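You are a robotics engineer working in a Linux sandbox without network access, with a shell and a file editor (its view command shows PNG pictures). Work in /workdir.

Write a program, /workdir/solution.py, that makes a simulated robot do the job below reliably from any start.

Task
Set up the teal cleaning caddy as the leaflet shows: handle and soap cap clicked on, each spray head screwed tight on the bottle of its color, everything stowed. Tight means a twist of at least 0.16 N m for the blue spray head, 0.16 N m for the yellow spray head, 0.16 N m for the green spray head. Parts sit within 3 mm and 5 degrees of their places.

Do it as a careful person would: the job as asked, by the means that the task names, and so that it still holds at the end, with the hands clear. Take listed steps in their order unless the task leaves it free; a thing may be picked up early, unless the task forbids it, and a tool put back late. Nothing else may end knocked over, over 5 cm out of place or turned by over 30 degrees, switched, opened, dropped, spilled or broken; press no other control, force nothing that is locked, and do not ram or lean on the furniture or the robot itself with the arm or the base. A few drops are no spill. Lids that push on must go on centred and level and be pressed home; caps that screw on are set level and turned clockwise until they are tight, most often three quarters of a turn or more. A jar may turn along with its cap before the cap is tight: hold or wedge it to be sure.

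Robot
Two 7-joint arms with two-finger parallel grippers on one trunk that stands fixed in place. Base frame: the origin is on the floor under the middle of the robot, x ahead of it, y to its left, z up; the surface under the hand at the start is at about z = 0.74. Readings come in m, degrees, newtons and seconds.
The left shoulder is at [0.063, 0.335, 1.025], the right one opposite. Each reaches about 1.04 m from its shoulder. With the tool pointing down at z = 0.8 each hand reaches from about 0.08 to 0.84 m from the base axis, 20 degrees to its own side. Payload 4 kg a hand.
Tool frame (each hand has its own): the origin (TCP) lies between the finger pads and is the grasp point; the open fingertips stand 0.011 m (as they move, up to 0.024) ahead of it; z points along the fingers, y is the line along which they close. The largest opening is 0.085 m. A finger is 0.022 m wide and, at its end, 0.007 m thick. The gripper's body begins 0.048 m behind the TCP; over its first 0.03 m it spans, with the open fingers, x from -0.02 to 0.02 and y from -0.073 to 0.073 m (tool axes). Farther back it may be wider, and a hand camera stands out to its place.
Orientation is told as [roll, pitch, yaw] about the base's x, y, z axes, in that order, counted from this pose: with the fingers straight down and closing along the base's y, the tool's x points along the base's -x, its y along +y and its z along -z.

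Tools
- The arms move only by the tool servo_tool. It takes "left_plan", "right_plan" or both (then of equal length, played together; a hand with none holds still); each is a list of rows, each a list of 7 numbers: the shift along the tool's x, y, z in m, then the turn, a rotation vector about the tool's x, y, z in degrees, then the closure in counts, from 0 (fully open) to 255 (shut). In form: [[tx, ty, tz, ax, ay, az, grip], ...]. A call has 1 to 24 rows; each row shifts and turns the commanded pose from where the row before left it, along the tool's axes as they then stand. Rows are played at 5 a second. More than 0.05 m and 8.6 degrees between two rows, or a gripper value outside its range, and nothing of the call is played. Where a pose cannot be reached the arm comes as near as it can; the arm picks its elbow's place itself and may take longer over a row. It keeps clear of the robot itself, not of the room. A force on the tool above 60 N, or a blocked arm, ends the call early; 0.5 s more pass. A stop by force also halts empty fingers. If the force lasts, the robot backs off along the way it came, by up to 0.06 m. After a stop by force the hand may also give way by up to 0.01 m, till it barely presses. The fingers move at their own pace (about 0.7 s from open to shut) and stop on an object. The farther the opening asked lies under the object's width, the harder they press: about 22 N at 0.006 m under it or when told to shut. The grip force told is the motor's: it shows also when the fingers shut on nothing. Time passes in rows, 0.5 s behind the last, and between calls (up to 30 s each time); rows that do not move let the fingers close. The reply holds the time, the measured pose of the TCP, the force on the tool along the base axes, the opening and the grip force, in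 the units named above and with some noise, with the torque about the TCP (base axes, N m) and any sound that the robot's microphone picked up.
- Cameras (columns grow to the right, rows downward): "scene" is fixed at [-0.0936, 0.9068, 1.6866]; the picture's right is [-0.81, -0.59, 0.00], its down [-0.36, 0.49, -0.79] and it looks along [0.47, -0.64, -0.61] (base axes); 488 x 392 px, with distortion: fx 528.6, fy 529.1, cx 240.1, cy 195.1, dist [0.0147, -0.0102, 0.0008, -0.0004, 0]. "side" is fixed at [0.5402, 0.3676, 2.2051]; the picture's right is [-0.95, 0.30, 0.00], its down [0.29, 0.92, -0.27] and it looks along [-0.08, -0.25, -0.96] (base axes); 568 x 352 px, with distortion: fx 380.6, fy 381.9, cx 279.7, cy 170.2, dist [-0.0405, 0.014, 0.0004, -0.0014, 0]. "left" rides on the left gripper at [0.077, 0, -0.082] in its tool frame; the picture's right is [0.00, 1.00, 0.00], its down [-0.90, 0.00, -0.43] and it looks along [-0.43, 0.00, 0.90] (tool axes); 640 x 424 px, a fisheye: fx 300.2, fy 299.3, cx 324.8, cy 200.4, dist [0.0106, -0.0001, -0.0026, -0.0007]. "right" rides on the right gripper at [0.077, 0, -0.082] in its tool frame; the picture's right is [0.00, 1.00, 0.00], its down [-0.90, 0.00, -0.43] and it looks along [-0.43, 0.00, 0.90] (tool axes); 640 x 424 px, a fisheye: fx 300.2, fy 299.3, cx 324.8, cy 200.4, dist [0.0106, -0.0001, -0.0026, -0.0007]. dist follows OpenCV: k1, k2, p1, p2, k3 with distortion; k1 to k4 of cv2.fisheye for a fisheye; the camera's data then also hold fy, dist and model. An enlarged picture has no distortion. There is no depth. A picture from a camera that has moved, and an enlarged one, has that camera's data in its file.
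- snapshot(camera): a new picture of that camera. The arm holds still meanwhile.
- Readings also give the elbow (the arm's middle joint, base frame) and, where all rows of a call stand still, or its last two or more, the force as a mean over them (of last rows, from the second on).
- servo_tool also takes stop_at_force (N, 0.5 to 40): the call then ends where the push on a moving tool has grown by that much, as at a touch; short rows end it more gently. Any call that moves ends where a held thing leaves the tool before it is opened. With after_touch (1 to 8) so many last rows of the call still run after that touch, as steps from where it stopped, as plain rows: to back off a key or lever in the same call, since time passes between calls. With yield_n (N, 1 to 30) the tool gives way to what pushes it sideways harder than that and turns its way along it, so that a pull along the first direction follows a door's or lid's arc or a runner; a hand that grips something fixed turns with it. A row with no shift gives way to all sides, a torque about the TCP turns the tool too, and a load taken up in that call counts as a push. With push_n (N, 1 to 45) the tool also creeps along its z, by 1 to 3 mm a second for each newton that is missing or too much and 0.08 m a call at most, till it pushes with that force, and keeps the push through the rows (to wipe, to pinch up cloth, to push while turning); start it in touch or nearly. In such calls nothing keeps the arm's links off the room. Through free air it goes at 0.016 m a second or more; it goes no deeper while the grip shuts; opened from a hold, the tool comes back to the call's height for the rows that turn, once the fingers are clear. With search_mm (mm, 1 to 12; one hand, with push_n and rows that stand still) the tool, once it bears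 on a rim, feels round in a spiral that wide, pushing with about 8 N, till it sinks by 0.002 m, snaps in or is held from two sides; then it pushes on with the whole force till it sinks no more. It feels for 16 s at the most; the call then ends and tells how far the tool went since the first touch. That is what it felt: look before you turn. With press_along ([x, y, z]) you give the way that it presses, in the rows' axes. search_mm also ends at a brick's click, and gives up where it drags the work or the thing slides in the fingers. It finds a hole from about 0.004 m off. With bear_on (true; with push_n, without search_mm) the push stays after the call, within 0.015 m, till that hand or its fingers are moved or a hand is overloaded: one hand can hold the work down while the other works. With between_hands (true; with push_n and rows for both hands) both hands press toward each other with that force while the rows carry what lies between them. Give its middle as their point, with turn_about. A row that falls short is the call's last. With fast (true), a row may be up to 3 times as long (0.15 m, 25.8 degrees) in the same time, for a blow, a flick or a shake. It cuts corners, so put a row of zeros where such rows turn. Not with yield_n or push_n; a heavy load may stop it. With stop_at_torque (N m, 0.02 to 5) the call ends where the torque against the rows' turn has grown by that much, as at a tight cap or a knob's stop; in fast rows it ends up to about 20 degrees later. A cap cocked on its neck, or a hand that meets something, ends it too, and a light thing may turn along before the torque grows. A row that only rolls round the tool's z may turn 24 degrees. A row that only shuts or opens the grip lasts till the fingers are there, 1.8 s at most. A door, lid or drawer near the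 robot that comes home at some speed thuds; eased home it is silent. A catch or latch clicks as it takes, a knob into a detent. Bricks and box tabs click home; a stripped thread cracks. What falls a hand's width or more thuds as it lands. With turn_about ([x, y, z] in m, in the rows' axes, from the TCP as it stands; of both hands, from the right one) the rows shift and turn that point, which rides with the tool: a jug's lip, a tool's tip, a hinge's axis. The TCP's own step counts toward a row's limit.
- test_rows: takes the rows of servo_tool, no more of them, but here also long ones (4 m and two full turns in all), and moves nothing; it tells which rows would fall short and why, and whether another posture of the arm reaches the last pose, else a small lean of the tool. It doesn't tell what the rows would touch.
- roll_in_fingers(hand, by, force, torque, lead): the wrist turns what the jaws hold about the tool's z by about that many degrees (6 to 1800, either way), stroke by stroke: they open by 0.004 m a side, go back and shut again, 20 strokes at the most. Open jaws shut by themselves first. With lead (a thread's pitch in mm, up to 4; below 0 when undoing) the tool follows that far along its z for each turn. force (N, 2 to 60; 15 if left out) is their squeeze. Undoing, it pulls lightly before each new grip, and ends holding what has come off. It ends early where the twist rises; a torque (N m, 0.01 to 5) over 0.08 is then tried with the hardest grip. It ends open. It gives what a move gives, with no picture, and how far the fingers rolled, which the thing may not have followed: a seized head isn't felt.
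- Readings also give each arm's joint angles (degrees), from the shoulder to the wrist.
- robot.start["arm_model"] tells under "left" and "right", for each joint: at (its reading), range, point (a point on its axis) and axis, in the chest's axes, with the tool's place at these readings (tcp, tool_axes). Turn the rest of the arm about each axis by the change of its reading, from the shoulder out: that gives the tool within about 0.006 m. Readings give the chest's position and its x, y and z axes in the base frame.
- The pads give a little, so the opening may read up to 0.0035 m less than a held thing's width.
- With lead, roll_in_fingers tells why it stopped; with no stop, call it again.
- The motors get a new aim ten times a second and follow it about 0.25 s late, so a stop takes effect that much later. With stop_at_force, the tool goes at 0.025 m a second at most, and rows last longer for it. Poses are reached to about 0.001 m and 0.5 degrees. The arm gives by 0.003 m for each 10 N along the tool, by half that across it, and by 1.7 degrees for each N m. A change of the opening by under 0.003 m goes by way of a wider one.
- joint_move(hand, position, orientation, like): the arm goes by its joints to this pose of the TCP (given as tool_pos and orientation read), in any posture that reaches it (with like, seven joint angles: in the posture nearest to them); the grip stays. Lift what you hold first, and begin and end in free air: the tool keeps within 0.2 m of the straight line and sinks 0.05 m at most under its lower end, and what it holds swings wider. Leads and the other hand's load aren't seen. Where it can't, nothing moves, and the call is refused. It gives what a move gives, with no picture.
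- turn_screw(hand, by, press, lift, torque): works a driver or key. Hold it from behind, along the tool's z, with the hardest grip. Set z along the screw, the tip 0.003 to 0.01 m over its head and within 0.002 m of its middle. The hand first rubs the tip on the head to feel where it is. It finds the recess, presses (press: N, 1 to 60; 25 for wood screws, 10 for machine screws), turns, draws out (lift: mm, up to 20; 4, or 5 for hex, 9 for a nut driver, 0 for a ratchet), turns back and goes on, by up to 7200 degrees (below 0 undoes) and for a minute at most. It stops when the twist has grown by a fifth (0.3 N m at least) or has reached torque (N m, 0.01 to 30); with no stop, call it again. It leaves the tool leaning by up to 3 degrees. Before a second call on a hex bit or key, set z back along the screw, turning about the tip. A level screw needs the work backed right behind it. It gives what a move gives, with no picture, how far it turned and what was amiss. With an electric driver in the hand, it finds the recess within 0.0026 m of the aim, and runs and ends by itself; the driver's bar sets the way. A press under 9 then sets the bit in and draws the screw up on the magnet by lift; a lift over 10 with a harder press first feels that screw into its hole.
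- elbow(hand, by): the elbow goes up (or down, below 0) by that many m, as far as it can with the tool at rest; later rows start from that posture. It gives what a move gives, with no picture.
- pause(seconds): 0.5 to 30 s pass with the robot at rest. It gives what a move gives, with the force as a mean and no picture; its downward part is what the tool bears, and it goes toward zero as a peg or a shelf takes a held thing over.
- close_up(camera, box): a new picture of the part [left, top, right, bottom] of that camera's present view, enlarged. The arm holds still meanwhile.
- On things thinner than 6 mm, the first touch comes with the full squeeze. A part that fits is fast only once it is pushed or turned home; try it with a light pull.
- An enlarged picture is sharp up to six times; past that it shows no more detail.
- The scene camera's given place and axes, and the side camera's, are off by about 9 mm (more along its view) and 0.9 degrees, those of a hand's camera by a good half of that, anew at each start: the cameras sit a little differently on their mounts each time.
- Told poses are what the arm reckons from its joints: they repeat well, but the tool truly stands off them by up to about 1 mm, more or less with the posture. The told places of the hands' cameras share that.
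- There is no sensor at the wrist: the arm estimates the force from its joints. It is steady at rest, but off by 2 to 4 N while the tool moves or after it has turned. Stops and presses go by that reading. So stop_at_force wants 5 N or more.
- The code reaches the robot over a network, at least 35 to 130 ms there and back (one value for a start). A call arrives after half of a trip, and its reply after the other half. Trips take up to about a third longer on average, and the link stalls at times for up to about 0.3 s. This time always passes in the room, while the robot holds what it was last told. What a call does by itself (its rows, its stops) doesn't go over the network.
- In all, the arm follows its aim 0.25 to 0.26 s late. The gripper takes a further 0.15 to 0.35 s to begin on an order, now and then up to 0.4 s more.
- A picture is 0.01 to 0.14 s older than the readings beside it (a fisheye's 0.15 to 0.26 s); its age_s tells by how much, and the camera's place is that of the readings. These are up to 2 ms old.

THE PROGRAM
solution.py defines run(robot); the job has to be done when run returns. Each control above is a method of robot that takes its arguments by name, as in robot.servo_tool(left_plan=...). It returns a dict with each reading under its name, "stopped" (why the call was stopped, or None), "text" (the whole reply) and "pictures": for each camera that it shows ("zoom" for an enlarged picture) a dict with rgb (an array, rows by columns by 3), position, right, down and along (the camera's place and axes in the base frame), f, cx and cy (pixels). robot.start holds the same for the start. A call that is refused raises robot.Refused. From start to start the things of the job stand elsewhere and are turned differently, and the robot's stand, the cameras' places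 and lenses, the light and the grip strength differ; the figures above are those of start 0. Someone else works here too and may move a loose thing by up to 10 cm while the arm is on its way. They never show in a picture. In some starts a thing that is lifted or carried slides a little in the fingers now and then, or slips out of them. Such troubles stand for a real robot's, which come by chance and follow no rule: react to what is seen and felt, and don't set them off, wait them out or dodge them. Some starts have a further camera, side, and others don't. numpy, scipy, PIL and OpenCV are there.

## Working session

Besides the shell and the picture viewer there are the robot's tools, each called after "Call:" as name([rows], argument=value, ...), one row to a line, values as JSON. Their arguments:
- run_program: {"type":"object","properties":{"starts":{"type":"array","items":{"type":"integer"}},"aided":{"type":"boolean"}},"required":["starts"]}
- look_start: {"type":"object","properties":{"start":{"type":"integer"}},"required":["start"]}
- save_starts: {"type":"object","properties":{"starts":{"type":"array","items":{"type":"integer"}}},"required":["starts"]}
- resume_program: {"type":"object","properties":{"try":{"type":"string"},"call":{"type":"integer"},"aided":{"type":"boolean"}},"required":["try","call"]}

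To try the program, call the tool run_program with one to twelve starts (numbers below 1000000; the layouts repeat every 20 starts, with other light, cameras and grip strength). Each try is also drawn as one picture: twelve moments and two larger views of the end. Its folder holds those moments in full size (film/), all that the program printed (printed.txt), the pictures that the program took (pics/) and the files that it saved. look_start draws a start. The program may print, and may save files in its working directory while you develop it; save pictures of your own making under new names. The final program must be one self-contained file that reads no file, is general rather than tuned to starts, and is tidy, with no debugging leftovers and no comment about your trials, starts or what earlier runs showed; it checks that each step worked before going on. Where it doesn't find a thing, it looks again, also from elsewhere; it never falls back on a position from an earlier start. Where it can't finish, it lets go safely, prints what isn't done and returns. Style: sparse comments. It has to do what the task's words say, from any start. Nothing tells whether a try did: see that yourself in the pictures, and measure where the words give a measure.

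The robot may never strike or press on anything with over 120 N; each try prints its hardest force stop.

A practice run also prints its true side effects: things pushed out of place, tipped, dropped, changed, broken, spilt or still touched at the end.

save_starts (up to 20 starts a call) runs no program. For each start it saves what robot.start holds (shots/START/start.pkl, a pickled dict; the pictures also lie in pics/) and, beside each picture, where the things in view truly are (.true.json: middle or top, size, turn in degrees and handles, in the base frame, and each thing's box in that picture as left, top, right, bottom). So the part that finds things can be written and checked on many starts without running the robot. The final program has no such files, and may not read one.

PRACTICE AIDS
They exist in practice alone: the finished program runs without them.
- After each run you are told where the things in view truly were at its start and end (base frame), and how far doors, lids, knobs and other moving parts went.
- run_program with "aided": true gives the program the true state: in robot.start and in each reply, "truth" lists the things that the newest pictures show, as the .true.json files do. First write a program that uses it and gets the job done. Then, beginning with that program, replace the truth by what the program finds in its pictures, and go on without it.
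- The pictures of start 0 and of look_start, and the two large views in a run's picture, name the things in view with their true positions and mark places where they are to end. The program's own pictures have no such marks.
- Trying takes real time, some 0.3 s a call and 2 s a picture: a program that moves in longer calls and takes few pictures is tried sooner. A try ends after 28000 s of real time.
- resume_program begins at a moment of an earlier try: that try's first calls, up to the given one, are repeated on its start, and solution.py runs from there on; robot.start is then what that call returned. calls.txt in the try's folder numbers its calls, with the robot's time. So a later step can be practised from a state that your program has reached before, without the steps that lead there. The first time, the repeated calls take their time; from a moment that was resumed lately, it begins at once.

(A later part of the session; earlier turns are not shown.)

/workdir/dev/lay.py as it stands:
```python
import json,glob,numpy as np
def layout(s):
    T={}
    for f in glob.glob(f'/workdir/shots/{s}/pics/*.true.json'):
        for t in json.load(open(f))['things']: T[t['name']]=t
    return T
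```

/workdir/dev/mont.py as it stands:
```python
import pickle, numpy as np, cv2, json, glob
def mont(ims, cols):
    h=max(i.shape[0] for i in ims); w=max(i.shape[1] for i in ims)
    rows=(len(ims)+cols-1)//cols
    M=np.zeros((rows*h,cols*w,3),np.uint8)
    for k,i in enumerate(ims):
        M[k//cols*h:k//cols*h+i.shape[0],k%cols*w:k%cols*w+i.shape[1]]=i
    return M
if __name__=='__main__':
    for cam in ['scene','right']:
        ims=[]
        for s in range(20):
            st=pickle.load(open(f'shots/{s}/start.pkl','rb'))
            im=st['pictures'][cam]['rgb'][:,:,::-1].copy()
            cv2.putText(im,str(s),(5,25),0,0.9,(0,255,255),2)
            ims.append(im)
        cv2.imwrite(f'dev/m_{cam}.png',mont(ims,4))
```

```bash
cd /workdir && cat src/a_shapes.py
```

```text
"""Sets up the cleaning caddy as its leaflet shows.

Everything on the table is modelled as a few convex, coloured pieces. The same models serve to find
things in the hand cameras' pictures, to measure them, and to keep the hands and their loads clear.
"""
import functools
import itertools

import cv2
import numpy as np
from scipy.spatial import ConvexHull
from scipy.spatial.transform import Rotation

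TABLE = 0.74
UP = np.array([0.0, 0.0, 1.0])
norm, inv = np.linalg.norm, np.linalg.inv


# ---------------------------------------------------------------- poses (4 x 4, metres and degrees)

def frame(position=(0, 0, 0), turn=(0, 0, 0)):
    pose = np.eye(4)
    pose[:3, :3] = Rotation.from_rotvec(turn, degrees=True).as_matrix()
    pose[:3, 3] = position
    return pose


def spin(angle):
    return frame(turn=(0, 0, angle))


def raised(pose, by):
    return frame(UP * by) @ pose


def turned(pose, turn, about):
    return frame(about, turn) @ frame(-np.asarray(about)) @ pose


def carry(pose, points):
    return points @ pose[:3, :3].T + pose[:3, 3]


def turn_of(pose):
    return Rotation.from_matrix(pose[:3, :3]).as_rotvec(degrees=True)


def unit(v):
    return v / (norm(v, axis=-1, keepdims=True) + 1e-12)


def bearing_of(v):
    return np.degrees(np.arctan2(v[1], v[0]))


def angle_between(a, b):
    return np.degrees(np.arccos(np.clip(unit(a) @ unit(b), -1, 1)))


def wrap(angle):
    return (angle + 180) % 360 - 180


def lean_and_yaw(pose):
    lean = unit(np.cross(UP, pose[:3, 2])) * angle_between(pose[:3, 2], UP)
    return lean, bearing_of((frame(turn=-lean) @ pose)[:, 0])


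def gap(a, b):
    return norm(a[:3, 3] - b[:3, 3]), norm(turn_of(inv(a) @ b))


DOWN = frame(turn=(0, 180, 0))


# ---------------------------------------------------------------- shapes (given in mm)

def lathe(*rings, at=(0, 0), sides=28):
    around = np.linspace(0, 2 * np.pi, sides, endpoint=False)
    return [(at[0] + r * np.cos(a), at[1] + r * np.sin(a), z) for z, r in rings for a in around]


def block(x, y, z, bevel=0):
    spans = [(-s, s) if np.isscalar(s) else s for s in (x, y, z)]
    inset = [[(lo + bevel * (i != k), hi - bevel * (i != k)) for i, (lo, hi) in enumerate(spans)] for k in range(3)]
    return list({corner for box in inset for corner in itertools.product(*box)})


def plate(half, *outline):
    return [(x, y, z) for x, z in outline for y in (-half, half)]


def mirrored(corners, axis=0):
    return [tuple(-v if i == axis else v for i, v in enumerate(c)) for c in corners]


class Piece:
    """A convex piece. A rough one hides and blocks things, but its outline isn't measured."""

    def __init__(self, colour, corners, rough=False):
        self.colour, self.rough = colour, rough
        self.corners = np.array(corners, float) / 1000
        self.hull = ConvexHull(self.corners)
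        planes = np.unique(self.hull.equations.round(7), axis=0)
        self.normals, self.offsets = planes[:, :3], planes[:, 3]
        self.low, self.high = self.corners.min(0), self.corners.max(0)

    def distance(self, points):
        return (points @ self.normals.T + self.offsets).max(1)

    def hit(self, origin, rays):
        slope = rays @ self.normals.T
        with np.errstate(divide="ignore", invalid="ignore"):
            along = -(self.normals @ origin + self.offsets) / slope
        enter = np.where(slope < 0, along, 0).max(1)
        leave = np.where(slope > 0, along, np.inf).min(1)
        return np.where(enter < leave, enter, np.inf)

    def scatter(self, spacing, rng):
        facets = self.corners[self.hull.simplices]
        area = norm(np.cross(facets[:, 1] - facets[:, 0], facets[:, 2] - facets[:, 0]), axis=1) / 2
        pick = rng.choice(len(area), int(area.sum() / spacing ** 2) + 60, p=area / area.sum())
        return np.einsum("ij,ijk->ik", rng.dirichlet([1, 1, 1], len(pick)), facets[pick]), self.hull.equations[pick, :3]


class Shape:
    """Pieces, and points spread over their outside. The shape repeats after a turn by repeat degrees about
    its z (0 if it is round). Marks are the rims of dark openings in a level face."""

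    def __init__(self, *pieces, repeat=0, spacing=0.004, marks=None, flat=False):
        self.pieces, self.repeat, self.marks, self.flat = pieces, repeat, marks, flat
        self.corners = np.concatenate([p.corners for p in pieces])
        self.middle = (self.corners.min(0) + self.corners.max(0)) / 2
        self.radius = norm(self.corners - self.middle, axis=1).max()
        self.top = self.corners[:, 2].max()
        rng = np.random.default_rng(0)
        points, normals = zip(*[p.scatter(spacing, rng) for p in pieces])
        owner = np.concatenate([np.full(len(p), i) for i, p in enumerate(points)])
        points, normals = np.concatenate(points), np.concatenate(normals)
        outside = rng.permutation(np.flatnonzero(self.distance(points + 0.001 * normals) > 0.0003))
        self.points, self.normals, self.owner = points[outside], normals[outside], owner[outside]
        self.skin = np.concatenate([self.points, self.corners])
        colours = np.array([p.colour for p in pieces])[self.owner]
        self.patches = {c: np.flatnonzero(colours == c) for c in sorted(set(colours) - {"any"})}

    def distance(self, points):
        return np.min([p.distance(points) for p in self.pieces], axis=0)


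ROUND_WELLS = {"blue bottle": (-82, 47, 28), "yellow bottle": (0, 47, 28), "green bottle": (82, 47, 28),
               "soap": (16, -50, 19.5), "bag roll": (63, -50, 18.5), "brush": (108, -50, 15.5)}
SQUARE_WELLS = {"dryer box": (-90, -50, 36.5, 16.5), "eraser": (-30, -50, 13.5, 26.5), "handle": (0, 0, 131, 3.4)}
DECK, FLOOR = 0.040, 0.004


def well_rims():
    """Points on the wells' rims, and the way from each into its well."""
    points, inward = [], []
    for x, y, r in ROUND_WELLS.values():
        for a in np.linspace(0, 2 * np.pi, int(r * 1.4), endpoint=False):
            points.append((x + r * np.cos(a), y + r * np.sin(a)))
            inward.append((-np.cos(a), -np.sin(a), 0))
    for x, y, w, h in SQUARE_WELLS.values():
        for nx, ny in ((0, 1), (0, -1), (1, 0), (-1, 0)):
            for t in np.linspace(-0.85, 0.85, int((w if ny else h) / 3.5)):
                points.append((x + w * (nx + abs(ny) * t), y + h * (ny + abs(nx) * t)))
                inward.append((-nx, -ny, 0))
    return np.c_[np.array(points) / 1000, np.full(len(points), DECK)], np.array(inward)


def caddy_shape():
    side = block(125, (87, 90), (50, 60), 1) + block(125, (86, 89), (0, 5), 1)
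    end = block((132, 135), 80, (50, 60), 1) + block((131, 134), 80, (0, 5), 1)
    posts = [Piece("teal", lathe((0, 6), (60, 6), at=(x, y), sides=8), True) for x in (-128, 128) for y in (-83, 83)]
    walls = [Piece("teal", c) for c in (side, mirrored(side, 1), end, mirrored(end))]
    return Shape(*walls, *posts, Piece("teal", block(132, 87, (0, 39.9))), repeat=360, spacing=0.008,
                 marks=well_rims())


def handle_shape():
    foot = plate(2, (129, 0), (131, 5), (131, 56), (128, 60), (75, 98))
    neck = plate(2, (75, 98), (69, 106), (67, 114))
    post = plate(2, (44, 114), (67, 114), (62, 148), (58, 156), (48, 161), (44, 161))
    return Shape(Piece("teal", foot + mirrored(foot)), Piece("teal", neck + mirrored(neck)), Piece("teal", post),
                 Piece("teal", mirrored(post)), Piece("teal", block(48, 7, (142, 161), 2.5)), repeat=180,
                 spacing=0.006, flat=True)


def bottle_shape(colour):
    return Shape(Piece("white", lathe((0, 24), (2, 26), (40, 26))), Piece(colour, lathe((40, 26.3), (53.5, 26.3))),
                 Piece("white", lathe((53.5, 26.3), (72.7, 26.3))), Piece(colour, lathe((72.7, 26.3), (86.3, 26.3))),
                 Piece("white", lathe((86.3, 26), (93, 26), (101, 23.5), (118, 13.5))),
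                 Piece("white", lathe((118, 13.5), (136, 13.5))))


def head_shape(colour):
    """The origin is the middle of the collar's lower rim; the nozzle points along -x."""
    hood = plate(9.7, (-41, 38), (-41, 55), (-38, 56), (3, 59.8), (24, 57.2), (27, 54.5), (26, 51), (14, 35), (-16, 35))
    hood += plate(8.3, (-38, 57.3), (3, 61), (23, 58.5))
    return Shape(Piece(colour, lathe((0, 17), (17, 17), (19, 15))),
                 Piece(colour, plate(9.7, (-13, 19), (13, 19), (14, 35), (-16, 35))), Piece(colour, hood),
                 Piece("white", block((-53, -41), 6.5, (40, 53), 1.5)),
                 Piece("white", plate(5.5, (-34, 37), (-25, 37), (-29, 10), (-39, -12), (-43, -11)), True),
                 Piece("any", lathe((0, 2), sides=6) + lathe((-100, 2), at=(-6, 0), sides=6), True), repeat=360)


def stand_shape():
    post = block(15, (109, 125), (0, 120))
    return Shape(*[Piece("wood", c, True) for c in (block(45, 125, (0, 8)), block(20, 125, (112, 119.5)), post,
                                                    mirrored(post, 1))], spacing=0.012)


def leaflet_shape():
    """A leaning board on a prop. It is known by its white foot and the bare table around that."""
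    def board(low, high):
        return [(x, -94 + 0.466 * z + d, z) for x in (-210, 210) for z in (low, high) for d in (0, 4)]

    beside = block((215, 265), (-110, -40), (0, 0.1))
    bare = [Piece("table", c, True) for c in (block(210, (-112, -97), (0, 0.1)), beside, mirrored(beside))]
    return Shape(Piece("white", board(0, 80)), Piece("any", board(80, 265) + block(205, (-85, 96), (0, 1)), True),
                 *bare, repeat=360, spacing=0.012, flat=True)


COLOURS = ("blue", "yellow", "green")
SHAPES = {
    "caddy": caddy_shape(),
    "leaflet": leaflet_shape(),
    "handle": handle_shape(),
    **{f"{c} head": head_shape(c) for c in COLOURS},
    **{f"{c} bottle": bottle_shape(c) for c in COLOURS},
    "dryer box": Shape(Piece("purple", block(35, 15, (0, 100), 0.4)), repeat=180),
    "soap": Shape(Piece("orange", lathe((0, 16), (2, 18), (29, 18))), Piece("cream", lathe((29, 18.3), (69, 18.3))),
                  Piece("orange", lathe((69, 18), (76, 18), (81, 16), (90, 9))),
                  Piece("orange", lathe((90, 9), (101, 9), (102, 8)))),
    "bag roll": Shape(Piece("black", lathe((0, 14.5), (2.5, 17), (31, 17))),
                      Piece("white", lathe((31, 17.3), (62, 17.3))),
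                      Piece("black", lathe((62, 16.8), (92, 16.8), (95, 14)))),
    "eraser": Shape(Piece("white", block(12, 25, (0, 95), 1.7)), repeat=180),
    "brush": Shape(Piece("wood", lathe((0, 12.5), (2, 14), (38, 14), (52, 11))),
                   Piece("wood", lathe((52, 11), (66, 17), (76, 17))),
                   Piece("bristle", lathe((76, 15), (98, 17.2)), True)),
    "soap cap": Shape(Piece("brown", lathe((0, 13), (18.5, 13), (20, 11.5))), spacing=0.0025),
    "stand": stand_shape(),
    "holder": Shape(Piece("wood", block(80, 32, (0, 5.5)), True), Piece("wood", block(80, 14, (0, 36)), True),
                    spacing=0.012),
}


def finger_reach(width):
    """How far the fingertips stand ahead of the TCP."""
    return np.sqrt(0.0575 ** 2 - (width / 2 - 0.0055) ** 2) - 0.033


@functools.lru_cache(maxsize=None)
def gripper_shape(opening, whole=True):
    """The hand in its tool frame, open by that many mm: the whole of it, or what its own camera sees."""
    h, tip = opening / 2, 1000 * finger_reach(opening / 1000)
    corner = [(6 + 5 * np.sin(a), 5 - 5 * np.cos(a)) for a in np.linspace(0, np.pi / 2, 5)] + [(11, 37)]
    pad = [(x, y, tip - behind) for y in (h, h + 7) for w, behind in corner for x in (-w, w)]
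    back = block(7, (h + 7, h + 7.5), (tip - 6, tip - 5)) + block(7, (h + 3, h + 17), (tip - 38, tip - 37))
    knuckle = block(14, (h + 1, h + 18), (tip - 40, tip - 38)) + block(10, (h + 22, h + 32), (tip - 56, tip - 45))
    link = block(20, (h + 2, h + 14), (tip - 50, tip - 39)) + block(20, (7, 20), (-82, -72))
    outer = block(10, (h + 20, h + 32), (tip - 56, tip - 50)) + block(10, (30, 62 + h / 7), (-92, -62 - h / 2))
    finger = [(pad, False), (back, True), (knuckle, True), (link, True), (outer, True)]
    body = [block(20, 38, (-80, -63)) + block(37, 42, (-140, -85)), lathe((-140, 46), (-340, 46), sides=10),
            block((78, 104), 19, (-116, -86)), block((40, 85), 14, (-150, -110))]
    return Shape(*[Piece("black", c, rough) for corners, rough in finger for c in (corners, mirrored(corners, 1))],
                 *[Piece("black", c, True) for c in (body if whole else body[:1])], spacing=0.007)


class Thing:
    def __init__(self, name, pose, shape=None):
        self.name, self.pose, self.shape = name, pose, shape or SHAPES[name]

    @property
    def place(self):
        return self.pose[:3, 3]

    @property
    def middle(self):
        return carry(self.pose, self.shape.middle)

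    @property
    def tilt(self):
        return angle_between(self.pose[:3, 2], UP)


def cast(origin, targets, things):
    """The first piece on each ray from origin through targets, with its distance and its thing."""
    rays = unit(targets - origin)
    depth = np.full(len(rays), np.inf)
    pieces, owners = np.full(len(rays), None), np.full(len(rays), None)
    for thing in things:
        to = thing.middle - origin
        near = np.flatnonzero(norm(to - np.maximum(rays @ to, 0)[:, None] * rays, axis=1) < thing.shape.radius)
        if len(near):
            start, local = carry(inv(thing.pose), origin), rays[near] @ thing.pose[:3, :3]
            for piece in thing.shape.pieces:
                along = piece.hit(start, local)
                first = along < depth[near]
                depth[near[first]], pieces[near[first]], owners[near[first]] = along[first], piece, thing
    return depth, pieces, owners


def clearance(points, things, enough):
    """The least distance from the points to the things and to the table, up to enough."""
    least = min(enough, points[:, 2].min() - TABLE)
    for thing in things:
        near = points[norm(points - thing.middle, axis=1) < thing.shape.radius + enough]
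        if len(near):
            near = carry(inv(thing.pose), near)
            for piece in thing.shape.pieces:
                close = near[((near > piece.low - enough) & (near < piece.high + enough)).all(1)]
                if len(close):
                    least = min(least, piece.distance(close).min())
    return least
```

```bash
cd /workdir && cat src/b_vision.py
```

```text
# ---------------------------------------------------------------- pictures

CAMERA = np.array([0.077, 0.0, -0.082])
LENS = frame(CAMERA, (0, -25.5, 0)) @ spin(90)
MOUNT_SLACK = (0.005, 0.005, 0.005, 0.4, 0.4, 0.4)
TONE_AXES = np.array([[1 / 3, 1 / 3, 1 / 3], [1, -1, 0], [0, 1, -1]], np.float32)
TONE_SLACK = np.array([0.15, 0.04, 0.04], np.float32)
TONES = {  # ranges of lightness, red over green and green over blue, as logarithms relative to the table
    "table": ((-0.4, 0.4), (-0.015, 0.015), (-0.03, 0.03)),
    "teal": ((-1.4, 0.0), (-1.6, -0.42), (-0.24, -0.08)),
    "blue": ((-1.1, 0.0), (-0.8, -0.25), (-0.9, -0.42)),
    "yellow": ((-0.9, 0.2), (0.0, 0.17), (0.45, 1.8)),
    "green": ((-1.2, 0.1), (-0.9, -0.3), (0.18, 0.9)),
    "purple": ((-0.8, 0.3), (0.0, 0.2), (-0.75, -0.33)),
    "orange": ((-1.1, 0.0), (0.24, 0.5), (0.22, 0.8)),
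    "cream": ((-0.5, 0.2), (-0.05, 0.03), (0.09, 0.2)),
    "bristle": ((-0.8, 0.15), (-0.04, 0.03), (0.1, 0.27)),
    "wood": ((-0.9, -0.15), (0.08, 0.15), (0.1, 0.21)),
    "white": ((-0.35, 0.8), (-0.17, -0.06), (-0.21, -0.08)),
    "black": ((-3.0, -0.75), (-0.17, -0.03), (-0.21, -0.02)),
    "brown": ((-1.6, -0.45), (0.01, 0.11), (-0.15, 0.03)),
}
ROOM_COLOURS = ("white", "black", "brown", "wood")


class View:
    """One picture of a hand's camera. The mount is the camera's correction, in the tool frame."""

    def __init__(self, picture, hand):
        self.lens, self.hand, self.tool = picture, hand, hand.pose.copy()
        self.gripper = Thing("gripper", self.tool, gripper_shape(round(hand.width * 1000), False))
        self.image = cv2.GaussianBlur(picture["rgb"].astype(np.float32), (0, 0), 0.7)
        self.maps, self.off_table = {}, np.zeros(self.image.shape[:2], bool)
        if hand.table is None:
            hand.table = self.table_colour()
        self.tone = np.log((self.image + 10) / hand.table) @ TONE_AXES.T

    def table_colour(self):
        x, y = np.meshgrid(np.arange(0.35, 0.8, 0.012), np.arange(-0.6, 0.6, 0.012))
        spots = self.project(np.c_[x.ravel(), y.ravel(), np.full(x.size, TABLE)])
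        seen = np.log(self.sample(self.image, spots[self.framed(spots)]) + 10)
        usual = np.median(seen, axis=0)
        for share in (0.5, 0.25):
            usual = np.median(seen[np.argsort(norm(seen - usual, axis=1))[:int(len(seen) * share) + 1]], axis=0)
        return np.exp(usual)

    @property
    def camera(self):
        return self.tool @ self.hand.mount @ LENS

    def project(self, points):
        local = carry(inv(self.camera).astype(points.dtype), points)
        x, y, z = local[..., 0], local[..., 1], local[..., 2]
        r = np.hypot(x, y) + 1e-9
        angle = np.arctan2(r, z)
        a2 = np.minimum(angle * angle, 2)
        k1, k2, k3, k4 = map(float, self.lens["dist"])
        scale = angle * (1 + a2 * (k1 + a2 * (k2 + a2 * (k3 + a2 * k4)))) / r
        return np.stack([self.lens["f"] * scale * x + self.lens["cx"], self.lens["fy"] * scale * y + self.lens["cy"]], -1)

    def framed(self, spots, margin=2):
        height, width = self.image.shape[:2]
        u, v = spots[..., 0], spots[..., 1]
        within = (u - self.lens["cx"]) ** 2 + (v - self.lens["cy"]) ** 2 < (1.11 * self.lens["f"] - margin) ** 2
        return within & (u > margin) & (v > margin) & (u < width - 1 - margin) & (v < height - 1 - margin)

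    @staticmethod
    def sample(image, spots):
        grid = spots.astype(np.float32).reshape(len(spots), -1, 2)
        values = cv2.remap(image, grid[..., 0], grid[..., 1], cv2.INTER_LINEAR, borderMode=cv2.BORDER_REPLICATE)
        return values.reshape(spots.shape[:-1] + image.shape[2:])

    def likeness(self, colour):
        """For each pixel, how well it has that colour, from 0 to 1."""
        if colour not in self.maps:
            low, high = np.array(TONES[colour], np.float32).T
            off = np.maximum(low - self.tone, self.tone - high).clip(0) / TONE_SLACK
            self.maps[colour] = np.exp(-0.5 * (off * off).sum(-1)).astype(np.float32)
        return self.maps[colour]

    def covered(self, thing):
        mask = np.zeros(self.image.shape[:2], np.uint8)
        eye = self.camera
        for i, piece in enumerate(thing.shape.pieces):
            points = carry(thing.pose, np.r_[piece.corners, thing.shape.points[thing.shape.owner == i]])
            points = points[unit(points - eye[:3, 3]) @ eye[:3, 2] > 0.25]
            if len(points) > 2 and piece.colour != "table":
                cv2.fillConvexPoly(mask, cv2.convexHull(self.project(points).round().astype(np.int32)), 1)
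        return cv2.dilate(mask, np.ones((3, 3), np.uint8)).astype(bool)

    def witness(self, colours, things):
        """For each colour, how much each pixel counts. Where a known thing shows, only a colour that it
        hasn't tells anything: that something stands before it."""
        weights = {colour: (~self.covered(self.gripper)).astype(np.float32) for colour in colours}
        for mask, own in [(self.off_table, ROOM_COLOURS)] + [(self.covered(t), t.shape.patches) for t in things]:
            for colour, weight in weights.items():
                weight[mask] *= 0 if colour in own else self.likeness(colour)[mask]
        return weights


def outline(view, thing, others):
    """Points on the thing's visible colour edges, the way out of each, and the colour within."""
    eye = view.camera[:3, 3]
    scene = [thing, *others] + ([] if thing is view.gripper else [view.gripper])
    points, outward, sources = [], [], []
    for piece in thing.shape.pieces:
        corners = carry(thing.pose, piece.corners)
        ahead = unit(corners.mean(0) - eye)
        rays = corners - eye
        if piece.rough or (rays @ ahead).min() < 0.01:
            continue
        across = unit(np.cross(ahead, (0.31, 0.53, 0.79)))
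        flat = rays @ np.c_[across, np.cross(ahead, across)] / (rays @ ahead)[:, None]
        ring = cv2.convexHull(flat.astype(np.float32), returnPoints=False).ravel()
        ring = np.r_[ring, ring[0]]
        run = np.r_[0, np.cumsum(norm(np.diff(flat[ring], axis=0), axis=1))]
        at = np.arange(0.003, run[-1], max(2.5 / view.lens["f"], run[-1] / 120))
        i = np.searchsorted(run, at) - 1
        a, b = corners[ring[i]], corners[ring[i + 1]]
        p = a + (b - a) * ((at - run[i]) / (run[i + 1] - run[i]))[:, None]
        points.append(p)
        outward.append(side_of(p - eye, b - a, p - corners.mean(0)))
        sources += [piece] * len(p)
    if not points:
        return np.zeros((0, 3)), np.zeros((0, 3)), np.array([])
    points, outward = np.concatenate(points), np.concatenate(outward)
    step = outward * (1.2 / view.lens["f"] * norm(points - eye, axis=1))[:, None]
    _, hits, _ = cast(eye, np.r_[points - step, points + 1.5 * step], scene)
    keep = np.array([within is own and (beyond is None or beyond.colour not in (own.colour, "any"))
                     for own, within, beyond in zip(sources, hits, hits[len(points):])])
    points, outward, colours = points[keep], outward[keep], np.array([s.colour for s in sources])[keep]
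    if thing.shape.marks:
        rim, inward = carry(thing.pose, thing.shape.marks[0]), thing.shape.marks[1] @ thing.pose[:3, :3].T
        depth, _, owners = cast(eye, np.r_[rim - 0.001 * inward, rim + 0.002 * inward], scene)
        free = ((owners == thing) & (depth > np.tile(norm(rim - eye, axis=1), 2) - 0.003)).reshape(2, -1).all(0)
        keep = free & ((unit(eye - rim) * inward).sum(1) < 0.03)
        points = np.r_[points, rim[keep]]
        outward = np.r_[outward, side_of(rim - eye, np.cross(inward, thing.pose[:3, 2]), inward)[keep]]
        colours = np.r_[colours, ["rim"] * keep.sum()]
    return points, outward, colours


def side_of(rays, tangents, toward):
    n = unit(np.cross(rays, tangents))
    return n * np.sign((n * toward).sum(1))[:, None]


def edges(view, thing, others, span):
    """Seeks the outline's edges within span pixels. Gives the points, how many pixels each edge lies
    outside its point, how clear it is, and the pixels that it moves for each metre of the point."""
    points, outward, colours = outline(view, thing, others)
    spots = view.project(points)
    keep = view.framed(spots, 4)
    if keep.sum() < 8:
        return np.zeros((0, 3)), np.zeros(0), np.zeros(0), np.zeros((0, 3))
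    points, outward, colours, spots = points[keep], outward[keep], colours[keep], spots[keep]
    tangent = unit(view.project(points + 1e-5 * np.cross(outward, unit(points - view.camera[:3, 3]))) - spots)
    across = tangent[:, ::-1] * (1, -1)
    gain = ((view.project(points + 1e-5 * outward) - spots) * across).sum(1) / 1e-5
    across *= np.sign(gain)[:, None]
    steps = np.arange(-span - 6, span + 6.1, 0.5)
    lines = spots[:, None] + steps[:, None] * across[:, None]
    shades = sum(view.sample(view.image, lines + t * tangent[:, None]) for t in (-0.8, 0, 0.8)) / 3 / view.hand.table
    change = np.zeros(lines.shape[:2])
    change[:, 1:-1] = norm((shades[:, 2:] - shades[:, :-2]) @ TONE_AXES.T * (0.5, 1, 1), axis=2)
    fitting = (np.roll(shades, 2, 1).sum(2) > np.roll(shades, -2, 1).sum(2)).astype(float)
    for colour in set(colours) - {"rim"}:
        like = view.sample(view.likeness(colour), lines[colours == colour])
        within = np.maximum(np.roll(like, 3, 1), np.roll(like, 5, 1))
        fitting[colours == colour] = within * (1 - 0.9 * np.minimum(np.roll(like, -3, 1), np.roll(like, -5, 1)))
    peak = (change >= np.roll(change, 1, 1)) & (change >= np.roll(change, -1, 1))
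    clear = change ** 2 / (change ** 2 + 0.025 ** 2) * (0.15 + 0.85 * fitting)
    rows, centre = np.arange(len(points)), np.zeros(len(points))
    if span > 3:
        shifts = np.array([s for s in itertools.product(np.arange(-span, span + 0.1), repeat=2) if norm(s) <= span])
        ridge = cv2.GaussianBlur(clear * peak * (1 + change), (9, 1), 2)
        votes = ridge[rows, np.rint(2 * (shifts @ across.T - steps[0])).astype(int)].mean(1)
        centre = across @ shifts[np.argmax(votes * (1 - 0.1 * (norm(shifts, axis=1) / span) ** 2))]
    apart = abs(steps - centre[:, None])
    merit = clear * peak * np.sqrt(change) * np.exp(-0.5 * (apart / min(span, 2.5)) ** 2) * (apart < 3.4)
    best = merit.argmax(1).clip(1, len(steps) - 2)
    a, b, c = (change[rows, best + k] for k in (-1, 0, 1))
    offsets = steps[best] + 0.25 * np.clip((a - c) / np.minimum(a - 2 * b + c, -1e-9), -1, 1)
    return points, offsets, clear[rows, best] * (merit[rows, best] > 0), outward * abs(gain)[:, None]


def adjust(views, loose, fixed, spans=(7, 3, 2, 2), hands=()):
    """Fits the models to the edges. loose maps each thing to a frame and how far it may shift (m) and turn
    (degrees) in it. The camera mounts of the given hands are fitted too, held by their finger pads."""
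    frames = [pivot for pivot, _ in loose.values()]
    spread = np.concatenate([s for _, s in loose.values()] + [MOUNT_SLACK for _ in hands])
    total = np.zeros(len(spread))

    def levers(pivot, points, gain):
        return np.c_[gain @ pivot[:3, :3], np.radians(np.cross(points - pivot[:3, 3], gain) @ pivot[:3, :3])]

    for span in spans:
        rows, offsets, weights = [], [], []
        for view in views:
            for k, thing in enumerate([*loose, *([view.gripper] if hands else [])]):
                own = thing is view.gripper
                others = [] if own else [t for t in (*loose, *fixed) if t is not thing]
                points, offset, clear, gain = edges(view, thing, others, span * (3 if own and span > 3 else 1))
                row = np.zeros((len(points), len(total)))
                if not own:
                    row[:, 6 * k:6 * k + 6] = levers(frames[k], points, gain)
                if view.hand in hands:
                    m = 6 * (len(loose) + hands.index(view.hand))
                    row[:, m:m + 6] = -levers(view.tool @ frame(CAMERA), points, gain)
                rows.append(row * spread)
                offsets.append(offset)
                weights.append(clear / (0.2 ** 2 * (len(points) + 30)))
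        rows, offsets, weights = map(np.concatenate, (rows, offsets, weights))
        step = np.zeros(len(total))
        for scale in np.geomspace(2 * span, max(0.4, span / 5), 6):
            weighted = rows.T * (weights / (1 + ((offsets - rows @ step) / scale) ** 2))
            step = np.linalg.solve(weighted @ rows + np.eye(len(total)), weighted @ offsets - total)
        total += step
        moves = [frame(s[:3], s[3:]) for s in (step * spread).reshape(-1, 6)]
        for thing, pivot, move in zip(loose, frames, moves):
            thing.pose = pivot @ move @ inv(pivot) @ thing.pose
        for hand, move in zip(hands, moves[len(loose):]):
            hand.mount = frame(CAMERA) @ move @ frame(-CAMERA) @ hand.mount


def find_mount(views):
    """A first measure of a camera's mount, from where the open fingers show in its pictures."""
    view, light = views[0], np.max([v.tone[..., 0] for v in views], axis=0)
    points, outward, _ = outline(view, view.gripper, [])
    shifts = np.array(list(itertools.product(np.linspace(-0.021, 0.021, 29), repeat=3)))
    moved = points[::2] - (shifts @ view.tool[:3, :3].T)[:, None]
    within, beyond = (view.sample(light, view.project(moved + k * outward[::2])) for k in (-0.0012, 0.0012))
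    view.hand.mount = frame(shifts[np.clip(beyond - within, -0.6, 0.6).mean(1).argmax()])
    adjust(views, {}, [], (3, 3, 2), [view.hand])


def match(shape, poses, views, masks, count):
    """How well the pictures' colours fit the shape at each of the poses."""
    turns, shifts = poses[:, :3, :3].transpose(0, 2, 1).astype(np.float32), poses[:, None, :3, 3].astype(np.float32)
    score = 1
    for colour, patch in shape.patches.items():
        patch = patch[:max(5, count // len(shape.patches))]
        points = shape.points[patch].astype(np.float32) @ turns + shifts
        normals = shape.normals[patch].astype(np.float32) @ turns
        sums = np.zeros((2, 2, len(poses)))
        for view, mask in zip(views, masks):
            back = view.camera[:3, 3].astype(np.float32) - points
            distance = np.sqrt(np.einsum("ijk,ijk->ij", back, back))
            facing = np.einsum("ijk,ijk->ij", back, normals) / distance
            probes = [(0, facing > 0.15)] + ([(1, abs(facing) < 0.3)] if count > 20 and not shape.flat else [])
            for beside, used in probes:
                which, far = np.nonzero(used)[0], distance[used]
                pixels = view.project(points[used] + normals[used] * (beside * (0.004 + 0.008 * far[:, None])))
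                framed = view.framed(pixels)
                u, v = (pixels[framed] + 0.5).astype(int).T
                weight = mask[colour][v, u] * np.minimum(0.4 / far[framed], 1) ** 2
                for total, values in zip(sums[beside], (weight * view.likeness(colour)[v, u], weight)):
                    total += np.bincount(which[framed], values, len(poses))
        within, around = sums[:, 0] / (sums[:, 1] + 0.04 * len(patch))
        score = score * (0.03 + within * (1 - 0.8 * around))
    return score ** (1 / len(shape.patches))


def hiding(view, thing, others):
    """Those of the others that stand between the camera and a good part of the thing."""
    points = carry(thing.pose, thing.shape.points[:60])
    eye = view.camera[:3, 3]
    depth, _, owners = cast(eye, points, others)
    ahead = owners[depth < norm(points - eye, axis=1) - 0.002]
    return [t for t in others if (ahead == t).sum() > 3]


def support(thing, views, others):
    """How well the pictures bear the thing out where it is thought to be, from 0 to 1, and on how many points."""
    found = count = 0
    for view in views:
        _, offset, clear, _ = edges(view, thing, others, 2)
        found, count = found + (np.minimum(2 * clear, 1) * np.exp(-(offset / 1.1) ** 2)).sum(), count + len(offset)
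    masks = [view.witness(thing.shape.patches, hiding(view, thing, others)) for view in views]
    return np.sqrt(found / (count + 15) * match(thing.shape, thing.pose[None], views, masks, 300)[0]), count


def resting(thing):
    """The freedom of a thing that rests on something level."""
    turn = 10 if thing.shape.repeat or thing.tilt > 20 else 0.01
    return frame(thing.place), (0.01, 0.01, 0.0005, 0.1, 0.1, turn)


def placed(stance, spots):
    poses = np.tile(np.eye(4), (len(spots), 1, 1))
    poses[:, :3, :3] = Rotation.from_rotvec(spots[:, 2:] * UP, degrees=True).as_matrix()
    poses[:, :2, 3] = spots[:, :2]
    return poses @ stance


def search(name, stance, area, views, others, tries=10):
    """Seeks a thing in the area (x from, x to, y from, y to). Gives the best find and its support."""
    shape = SHAPES[name]
    step = np.clip(shape.radius / 9, 0.005, 0.014)
    repeat = shape.repeat if stance[2, 2] > 0.9 else 360
    yaws = np.arange(-120, -59, 5) if name == "leaflet" else np.arange(0, repeat, 15) if repeat else [0]
    grid = np.array(np.meshgrid(np.arange(*area[:2], step), np.arange(*area[2:], step))).reshape(2, -1).T
    for other in others:
        middles = np.c_[grid, np.full(len(grid), carry(stance, shape.middle)[2])]
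        grid = grid[other.shape.distance(carry(inv(other.pose), middles)) > 0.005 if other.name != "stand" else ...]
    spots = np.c_[np.repeat(grid, len(yaws), axis=0), np.tile(yaws, len(grid))]
    masks = [view.witness(shape.patches, others) for view in views]

    def best(spots, count, keep):
        scores = np.concatenate([match(shape, placed(stance, spots[i:i + 5000]), views, masks, count)
                                 for i in range(0, len(spots), 5000)])
        order = np.argsort(-scores)[:keep]
        return spots[order], scores[order]

    finds = [(None, 0)]
    if not len(spots):
        return finds[0]
    for count, keep in ((np.clip(2500000 // len(spots), 12, 60), 4000), (75, 700), (200, 400)):
        spots, scores = best(spots, count, keep)
    rng, top = np.random.default_rng(0), scores[0]
    for attempt in range(tries):
        if not len(spots) or scores[0] < max(0.5 * top, 0.1) or (attempt > 1 and max(s for _, s in finds) > 0.62):
            break
        spot = spots[0]
        for width in (1, 0.5, 0.25):
            nearby = spot + rng.normal(size=(60, 3)) * (step, step, 10 * bool(repeat)) * width
            spot = best(np.r_[[spot], nearby], 240, 1)[0][0]
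        for flip in (0, 180) if name == "caddy" else (0,):
            thing = Thing(name, frame((*spot[:2], 0), (0, 0, spot[2] + flip)) @ stance)
            adjust(views, {thing: resting(thing)}, others, (8, 4, 3, 2))
            finds.append((thing, support(thing, views, others)[0]))
        turn = abs((spots[:, 2] - spots[0, 2] + repeat / 2) % max(repeat, 1) - repeat / 2)
        apart = (norm(spots[:, :2] - spots[0, :2], axis=1) > 3 * step) | (turn > 25)
        spots, scores = spots[apart], scores[apart]
    search.all = finds[1:]
    return max(finds, key=lambda find: find[1])


def find_table(views):
    """The table's top, as a thin slab."""
    cell, origin = 0.01, np.array([0.1, -1.1])
    grid = np.stack(np.meshgrid(np.arange(120), np.arange(220)), -1) * cell + origin
    points = np.concatenate([grid, np.full(grid.shape[:2] + (1,), TABLE)], -1)
    seen = total = 0
    for view in views:
        pixels = view.project(points)
        weight = view.framed(pixels) * (1 - view.sample(view.covered(view.gripper).astype(np.float32), pixels))
        weight /= norm(points - view.camera[:3, 3], axis=2) ** 2
        seen, total = seen + weight * view.sample(view.likeness("table"), pixels), total + weight
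    mask = cv2.morphologyEx((seen > 0.55 * total + 0.2).astype(np.uint8), cv2.MORPH_OPEN, np.ones((5, 5), np.uint8))
    corners = cv2.boxPoints(cv2.minAreaRect(cv2.findNonZero(mask))) * cell + origin
    slab = Piece("any", [(1000 * x, 1000 * y, z) for x, y in corners for z in (-1, 0)], True)
    return Thing("table", frame(UP * TABLE), Shape(slab, spacing=0.03))
```

```bash
cd /workdir && cat src/c_hand.py; cat dev/t8.py; cat dev/off.py
```

```text
# ---------------------------------------------------------------- the hands

UPPER_ARM, FOREARM, WRIST = 0.4207, 0.3145, 0.3095
FULL_OPENING = 0.085


class Trouble(Exception):
    """A step didn't work."""


def glide(start, goal, anchor=DOWN, sweep=None, stride=0.04):
    """Poses in row-sized steps. The frame in which the tool stands at anchor goes straight, turning
    about the vertical by the angle nearest to sweep."""
    a, b = start @ inv(anchor), goal @ inv(anchor)
    (lean_a, yaw_a), (lean_b, yaw_b) = lean_and_yaw(a), lean_and_yaw(b)
    turn = wrap(yaw_b - yaw_a) if sweep is None else sweep + wrap(yaw_b - yaw_a - sweep)
    angle = np.hypot(turn, norm(lean_b - lean_a))
    way = norm(b[:3, 3] - a[:3, 3]) + np.radians(norm(lean_b - lean_a)) * norm(anchor[:3, 3])
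    count = int(max(way / stride, angle / 8)) + 1
    return [frame(a[:3, 3] + f * (b[:3, 3] - a[:3, 3]), lean_a + f * (lean_b - lean_a)) @ spin(yaw_a + f * turn) @ anchor
            for f in np.arange(1, count + 1) / count]


class Hand:
    def __init__(self, robot, name):
        self.robot, self.name, self.side = robot, name, 1 if name == "left" else -1
        joints = robot.start["arm_model"][name]["point"]
        self.shoulder = np.add(robot.start["chest position"], (*joints[0][:2], joints[1][2]))
        self.mount, self.table = np.eye(4), None
        self.load, self.grasp = None, DOWN
        self.closure, self.sounds = 0, ""
        self.read(robot.start)
        self.aim = self.pose

    def read(self, reply):
        own = {key[len(self.name) + 1:]: value for key, value in reply.items() if key.startswith(self.name)}
        self.pose = frame(own["tool_pos"])
        self.pose[:3, :3] = Rotation.from_euler("xyz", own["orientation"], degrees=True).as_matrix() @ DOWN[:3, :3]
        self.width, self.elbow = own["grip_width"], np.array(own["elbow"])
        self.roll = -self.side * own["joint angles"][6]
        self.sounds += str(reply.get("heard") or "")
        if self.load:
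            self.load.pose = self.pose @ inv(self.grasp)

    def posture(self, pose):
        """With the elbow up: how far the wrist is from the shoulder, how it bends, and how it is rolled."""
        x, z = pose[:3, 0], pose[:3, 2]
        to_wrist = pose[:3, 3] - WRIST * z - self.shoulder
        length, along = norm(to_wrist), unit(to_wrist)
        lead = (length ** 2 + FOREARM ** 2 - UPPER_ARM ** 2) / (2 * length)
        forearm = lead * along - np.sqrt(max(FOREARM ** 2 - lead ** 2, 0)) * unit(UP - along[2] * along)
        outward = forearm - (forearm @ z) * z
        return length, angle_between(forearm, z), np.degrees(np.arctan2(np.cross(x, outward) @ z, outward @ x))

    def slack(self, pose):
        """How far the pose lies within reach, in m, whatever its roll."""
        length, bend, _ = self.posture(pose)
        return min(0.726 - length, length - 0.27, (113 - bend) / 400, (bend - 15) / 400, self.side * pose[1, 3] + 0.3)

    def within_reach(self, pose):
        inward = unit((self.shoulder - pose[:3, 3]) * (1, 1, 0))
        for pull in np.arange(0, 0.35, 0.005):
            if self.slack(frame(pull * inward) @ pose) >= 0:
                return frame(pull * inward) @ pose
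        return pose

    def sweep(self, start, goal, roll=None):
        """The turn about the vertical that takes the wrist from one pose to the other within its range."""
        bearings = [np.degrees(np.arctan2(*(pose[:3, 3] - self.shoulder)[1::-1])) for pose in (start, goal)]
        return self.posture(goal)[2] - (self.posture(start)[2] if roll is None else roll) + bearings[1] - bearings[0]

    def station(self, x, y, z, roll, pitch=0):
        bearing = np.degrees(np.arctan2(y - self.shoulder[1], x - self.shoulder[0]))
        return frame((x, y, z), (0, 0, bearing)) @ frame(turn=(0, -pitch, 0)) @ spin(180 + roll) @ DOWN

    def play(self, poses, **options):
        """Takes the aim through the poses. Tells what stopped it, if anything."""
        for i in range(0, len(poses), 24):
            rows = []
            for pose in poses[i:i + 24]:
                step, self.aim = inv(self.aim) @ pose, pose
                rows.append([*map(float, step[:3, 3]), *map(float, turn_of(step)), self.closure])
            reply = self.robot.servo_tool(**{f"{self.name}_plan": rows}, **options)
            self.read(reply)
            if reply["stopped"]:
                self.aim = self.pose
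                return reply["stopped"]
        return None

    def follow(self, poses):
        """Moves through free air, and makes sure that the tool gets there."""
        goal = poses[-1]
        for _ in range(3):
            self.aim = self.pose
            stopped = self.play(poses + [goal] * 2)
            if stopped:
                raise Trouble(stopped)
            shift, turn = gap(self.pose, goal)
            if shift < 0.0006 and turn < 0.3:
                return
            poses = glide(self.pose, goal, self.grasp)
        if shift > 0.002 or turn > 1:
            raise Trouble(f"the {self.name} hand fell short by {shift:.3f} m and {turn:.0f} degrees")

    def move(self, goal, stride=0.035):
        self.follow(glide(self.pose, goal, self.grasp, stride=stride))

    def feel(self, goal, force=8, stride=0.005):
        """Moves slowly until it touches something. Tells whether it did."""
        self.aim = self.pose
        return bool(self.play(glide(self.pose, goal, self.grasp, stride=stride), stop_at_force=force))

    def jaws(self, opening):
        self.closure = int(np.clip(round(255 * (1 - opening / FULL_OPENING)), 0, 255))
        self.play([self.aim] * 3)

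    def look(self):
        return View(self.robot.snapshot(camera=self.name)["pictures"][self.name], self)
from off import *
np.set_printoptions(linewidth=200,suppress=True)
ORDER=['caddy','handle','blue head','yellow head','green head','blue bottle','yellow bottle','green bottle','dryer box','soap','bag roll','brush','leaflet','eraser','soap cap']
for s in map(int,sys.argv[1:]):
    t0=time.time(); V,T,H=load(s); hands=list(H.values())
    for h in hands: find_mount([v for v in V if v.hand is h])
    F=[]; tb=find_table(V); [setattr(v,"off_table",~v.covered(tb)) for v in V]; out=[]; c=tb.shape.corners; area=(c[:,0].min(),c[:,0].max(),c[:,1].min(),c[:,1].max())
    for n in ORDER:
        z=TABLE+(0.12 if 'head' in n else 0.006 if n=='handle' else 0)
        t,sc=search(n,frame((0,0,z)),area,V,F); F.append(t)
        if n=='caddy': adjust(V,{t:resting(t)},[],(3,2,2),hands)
        e=1000*norm(t.place-T[n].place) if n in T else -1; rp=t.shape.repeat
        ey=abs((yaw_of(t.pose)-yaw_of(T[n].pose)+rp/2)%rp-rp/2) if rp and n in T else 0
        other=max([b for a,b in search.all if norm(a.place-t.place)>0.01 or (rp==360 and abs(wrap(yaw_of(a.pose)-yaw_of(t.pose)))>20)]+[0])
        out.append('%s%s %.2f/%.2f'%(n[0]+n.split()[-1][:2],' **%.0fmm %.0fd'%(e,ey) if e>4 or ey>4 else '',sc,other))
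    print(s,'%.0fs'%(time.time()-t0),' '.join(out).replace('0.','.'),F[12].place[:2].round(3),round(yaw_of(F[12].pose)),round(area[1],2),flush=True)
"""offline helpers"""
import sys,pickle,glob,time,types
sys.path.insert(0,'/workdir/dev')
from mont import mont
from lay import layout
for _f in sorted(glob.glob('/workdir/src/[a-x]_*.py')): exec(compile(open(_f).read(),_f,'exec'))
TRUE={'caddy':'cleaning caddy','leaflet':'leaflet','handle':'caddy handle','dryer box':'dryer sheet box','soap':'soap bottle','bag roll':'trash bag roll','eraser':'eraser pad','brush':'scrub brush','soap cap':'soap cap','stand':'drying stand','holder':'slotted holder'}
for _c in COLOURS: TRUE[_c+' head']=_c+' spray head'; TRUE[_c+' bottle']=_c+' spray bottle'
def true_things(T):
    out={}
    for n,k in TRUE.items():
        if k in T:
            t=T[k]; P=frame([*t['centre'][:2],t['foot_top_z'][0]],(0,0,t['yaw']+(90 if n=='holder' else 0)))
            if 'head' in n: P=P@frame((0.013,0,0.1))
            out[n]=Thing(n,P)
    return out
def pose_of(r,h):
    P=frame(r[h+'_tool_pos']); P[:3,:3]=Rotation.from_euler('xyz',r[h+'_orientation'],degrees=True).as_matrix(); return P@DOWN
def load(s):
    V,T=pickle.load(open(glob.glob(f'/workdir/runs/01[67]_start{s}/views.pkl')[0],'rb')); T={**layout(s%20),**T}
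    H={h:types.SimpleNamespace(name=h,mount=np.eye(4),table=None) for h in('left','right')}; views=[]
    for h,pic,r in V:
        H[h].pose=pose_of(r,h); H[h].width=r[h+'_grip_width']; views.append(View(pic,H[h]))
    return views,true_things(T),H
STARTS=[20,21,22,23,24,25,27,28,29,31,32,36]
def draw(view,things,k=2,span=2,gamma=0.7):
    im=cv2.resize((255*(view.lens['rgb'][:,:,::-1]/255)**gamma).astype(np.uint8),None,fx=k,fy=k,interpolation=cv2.INTER_CUBIC)
    for t in [view.gripper,*things]:
        P,o,w,g=edges(view,t,[x for x in things if x is not t],span)
        for u,oo,ww in zip((view.project(P)+0.5)*k-0.5,o,w):
            cv2.circle(im,tuple(u.round().astype(int)),0 if k<3 else 1,(0,255,0) if ww>0.3 and abs(oo)<0.8 else (0,0,255),-1)
    return im
class Zoom(View):
    def __init__(s,pic,table):
        s.told=np.eye(4); s.told[:3]=np.array([pic[k] for k in("right","down","along","position")]).T
        h=types.SimpleNamespace(pose=s.told@inv(LENS),width=0.085,mount=np.eye(4),table=np.float32(table)); View.__init__(s,pic,h)
    def project(s,P):
        l=carry(inv(s.told),P); return l[...,:2]/np.maximum(l[...,2:],1e-3)*s.lens['f']+[s.lens['cx'],s.lens['cy']]
def yaw_of(P): return bearing_of(P[:,0])
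NEW=[40,42,43,46,47,48,50,53,54,55,56,58]
```

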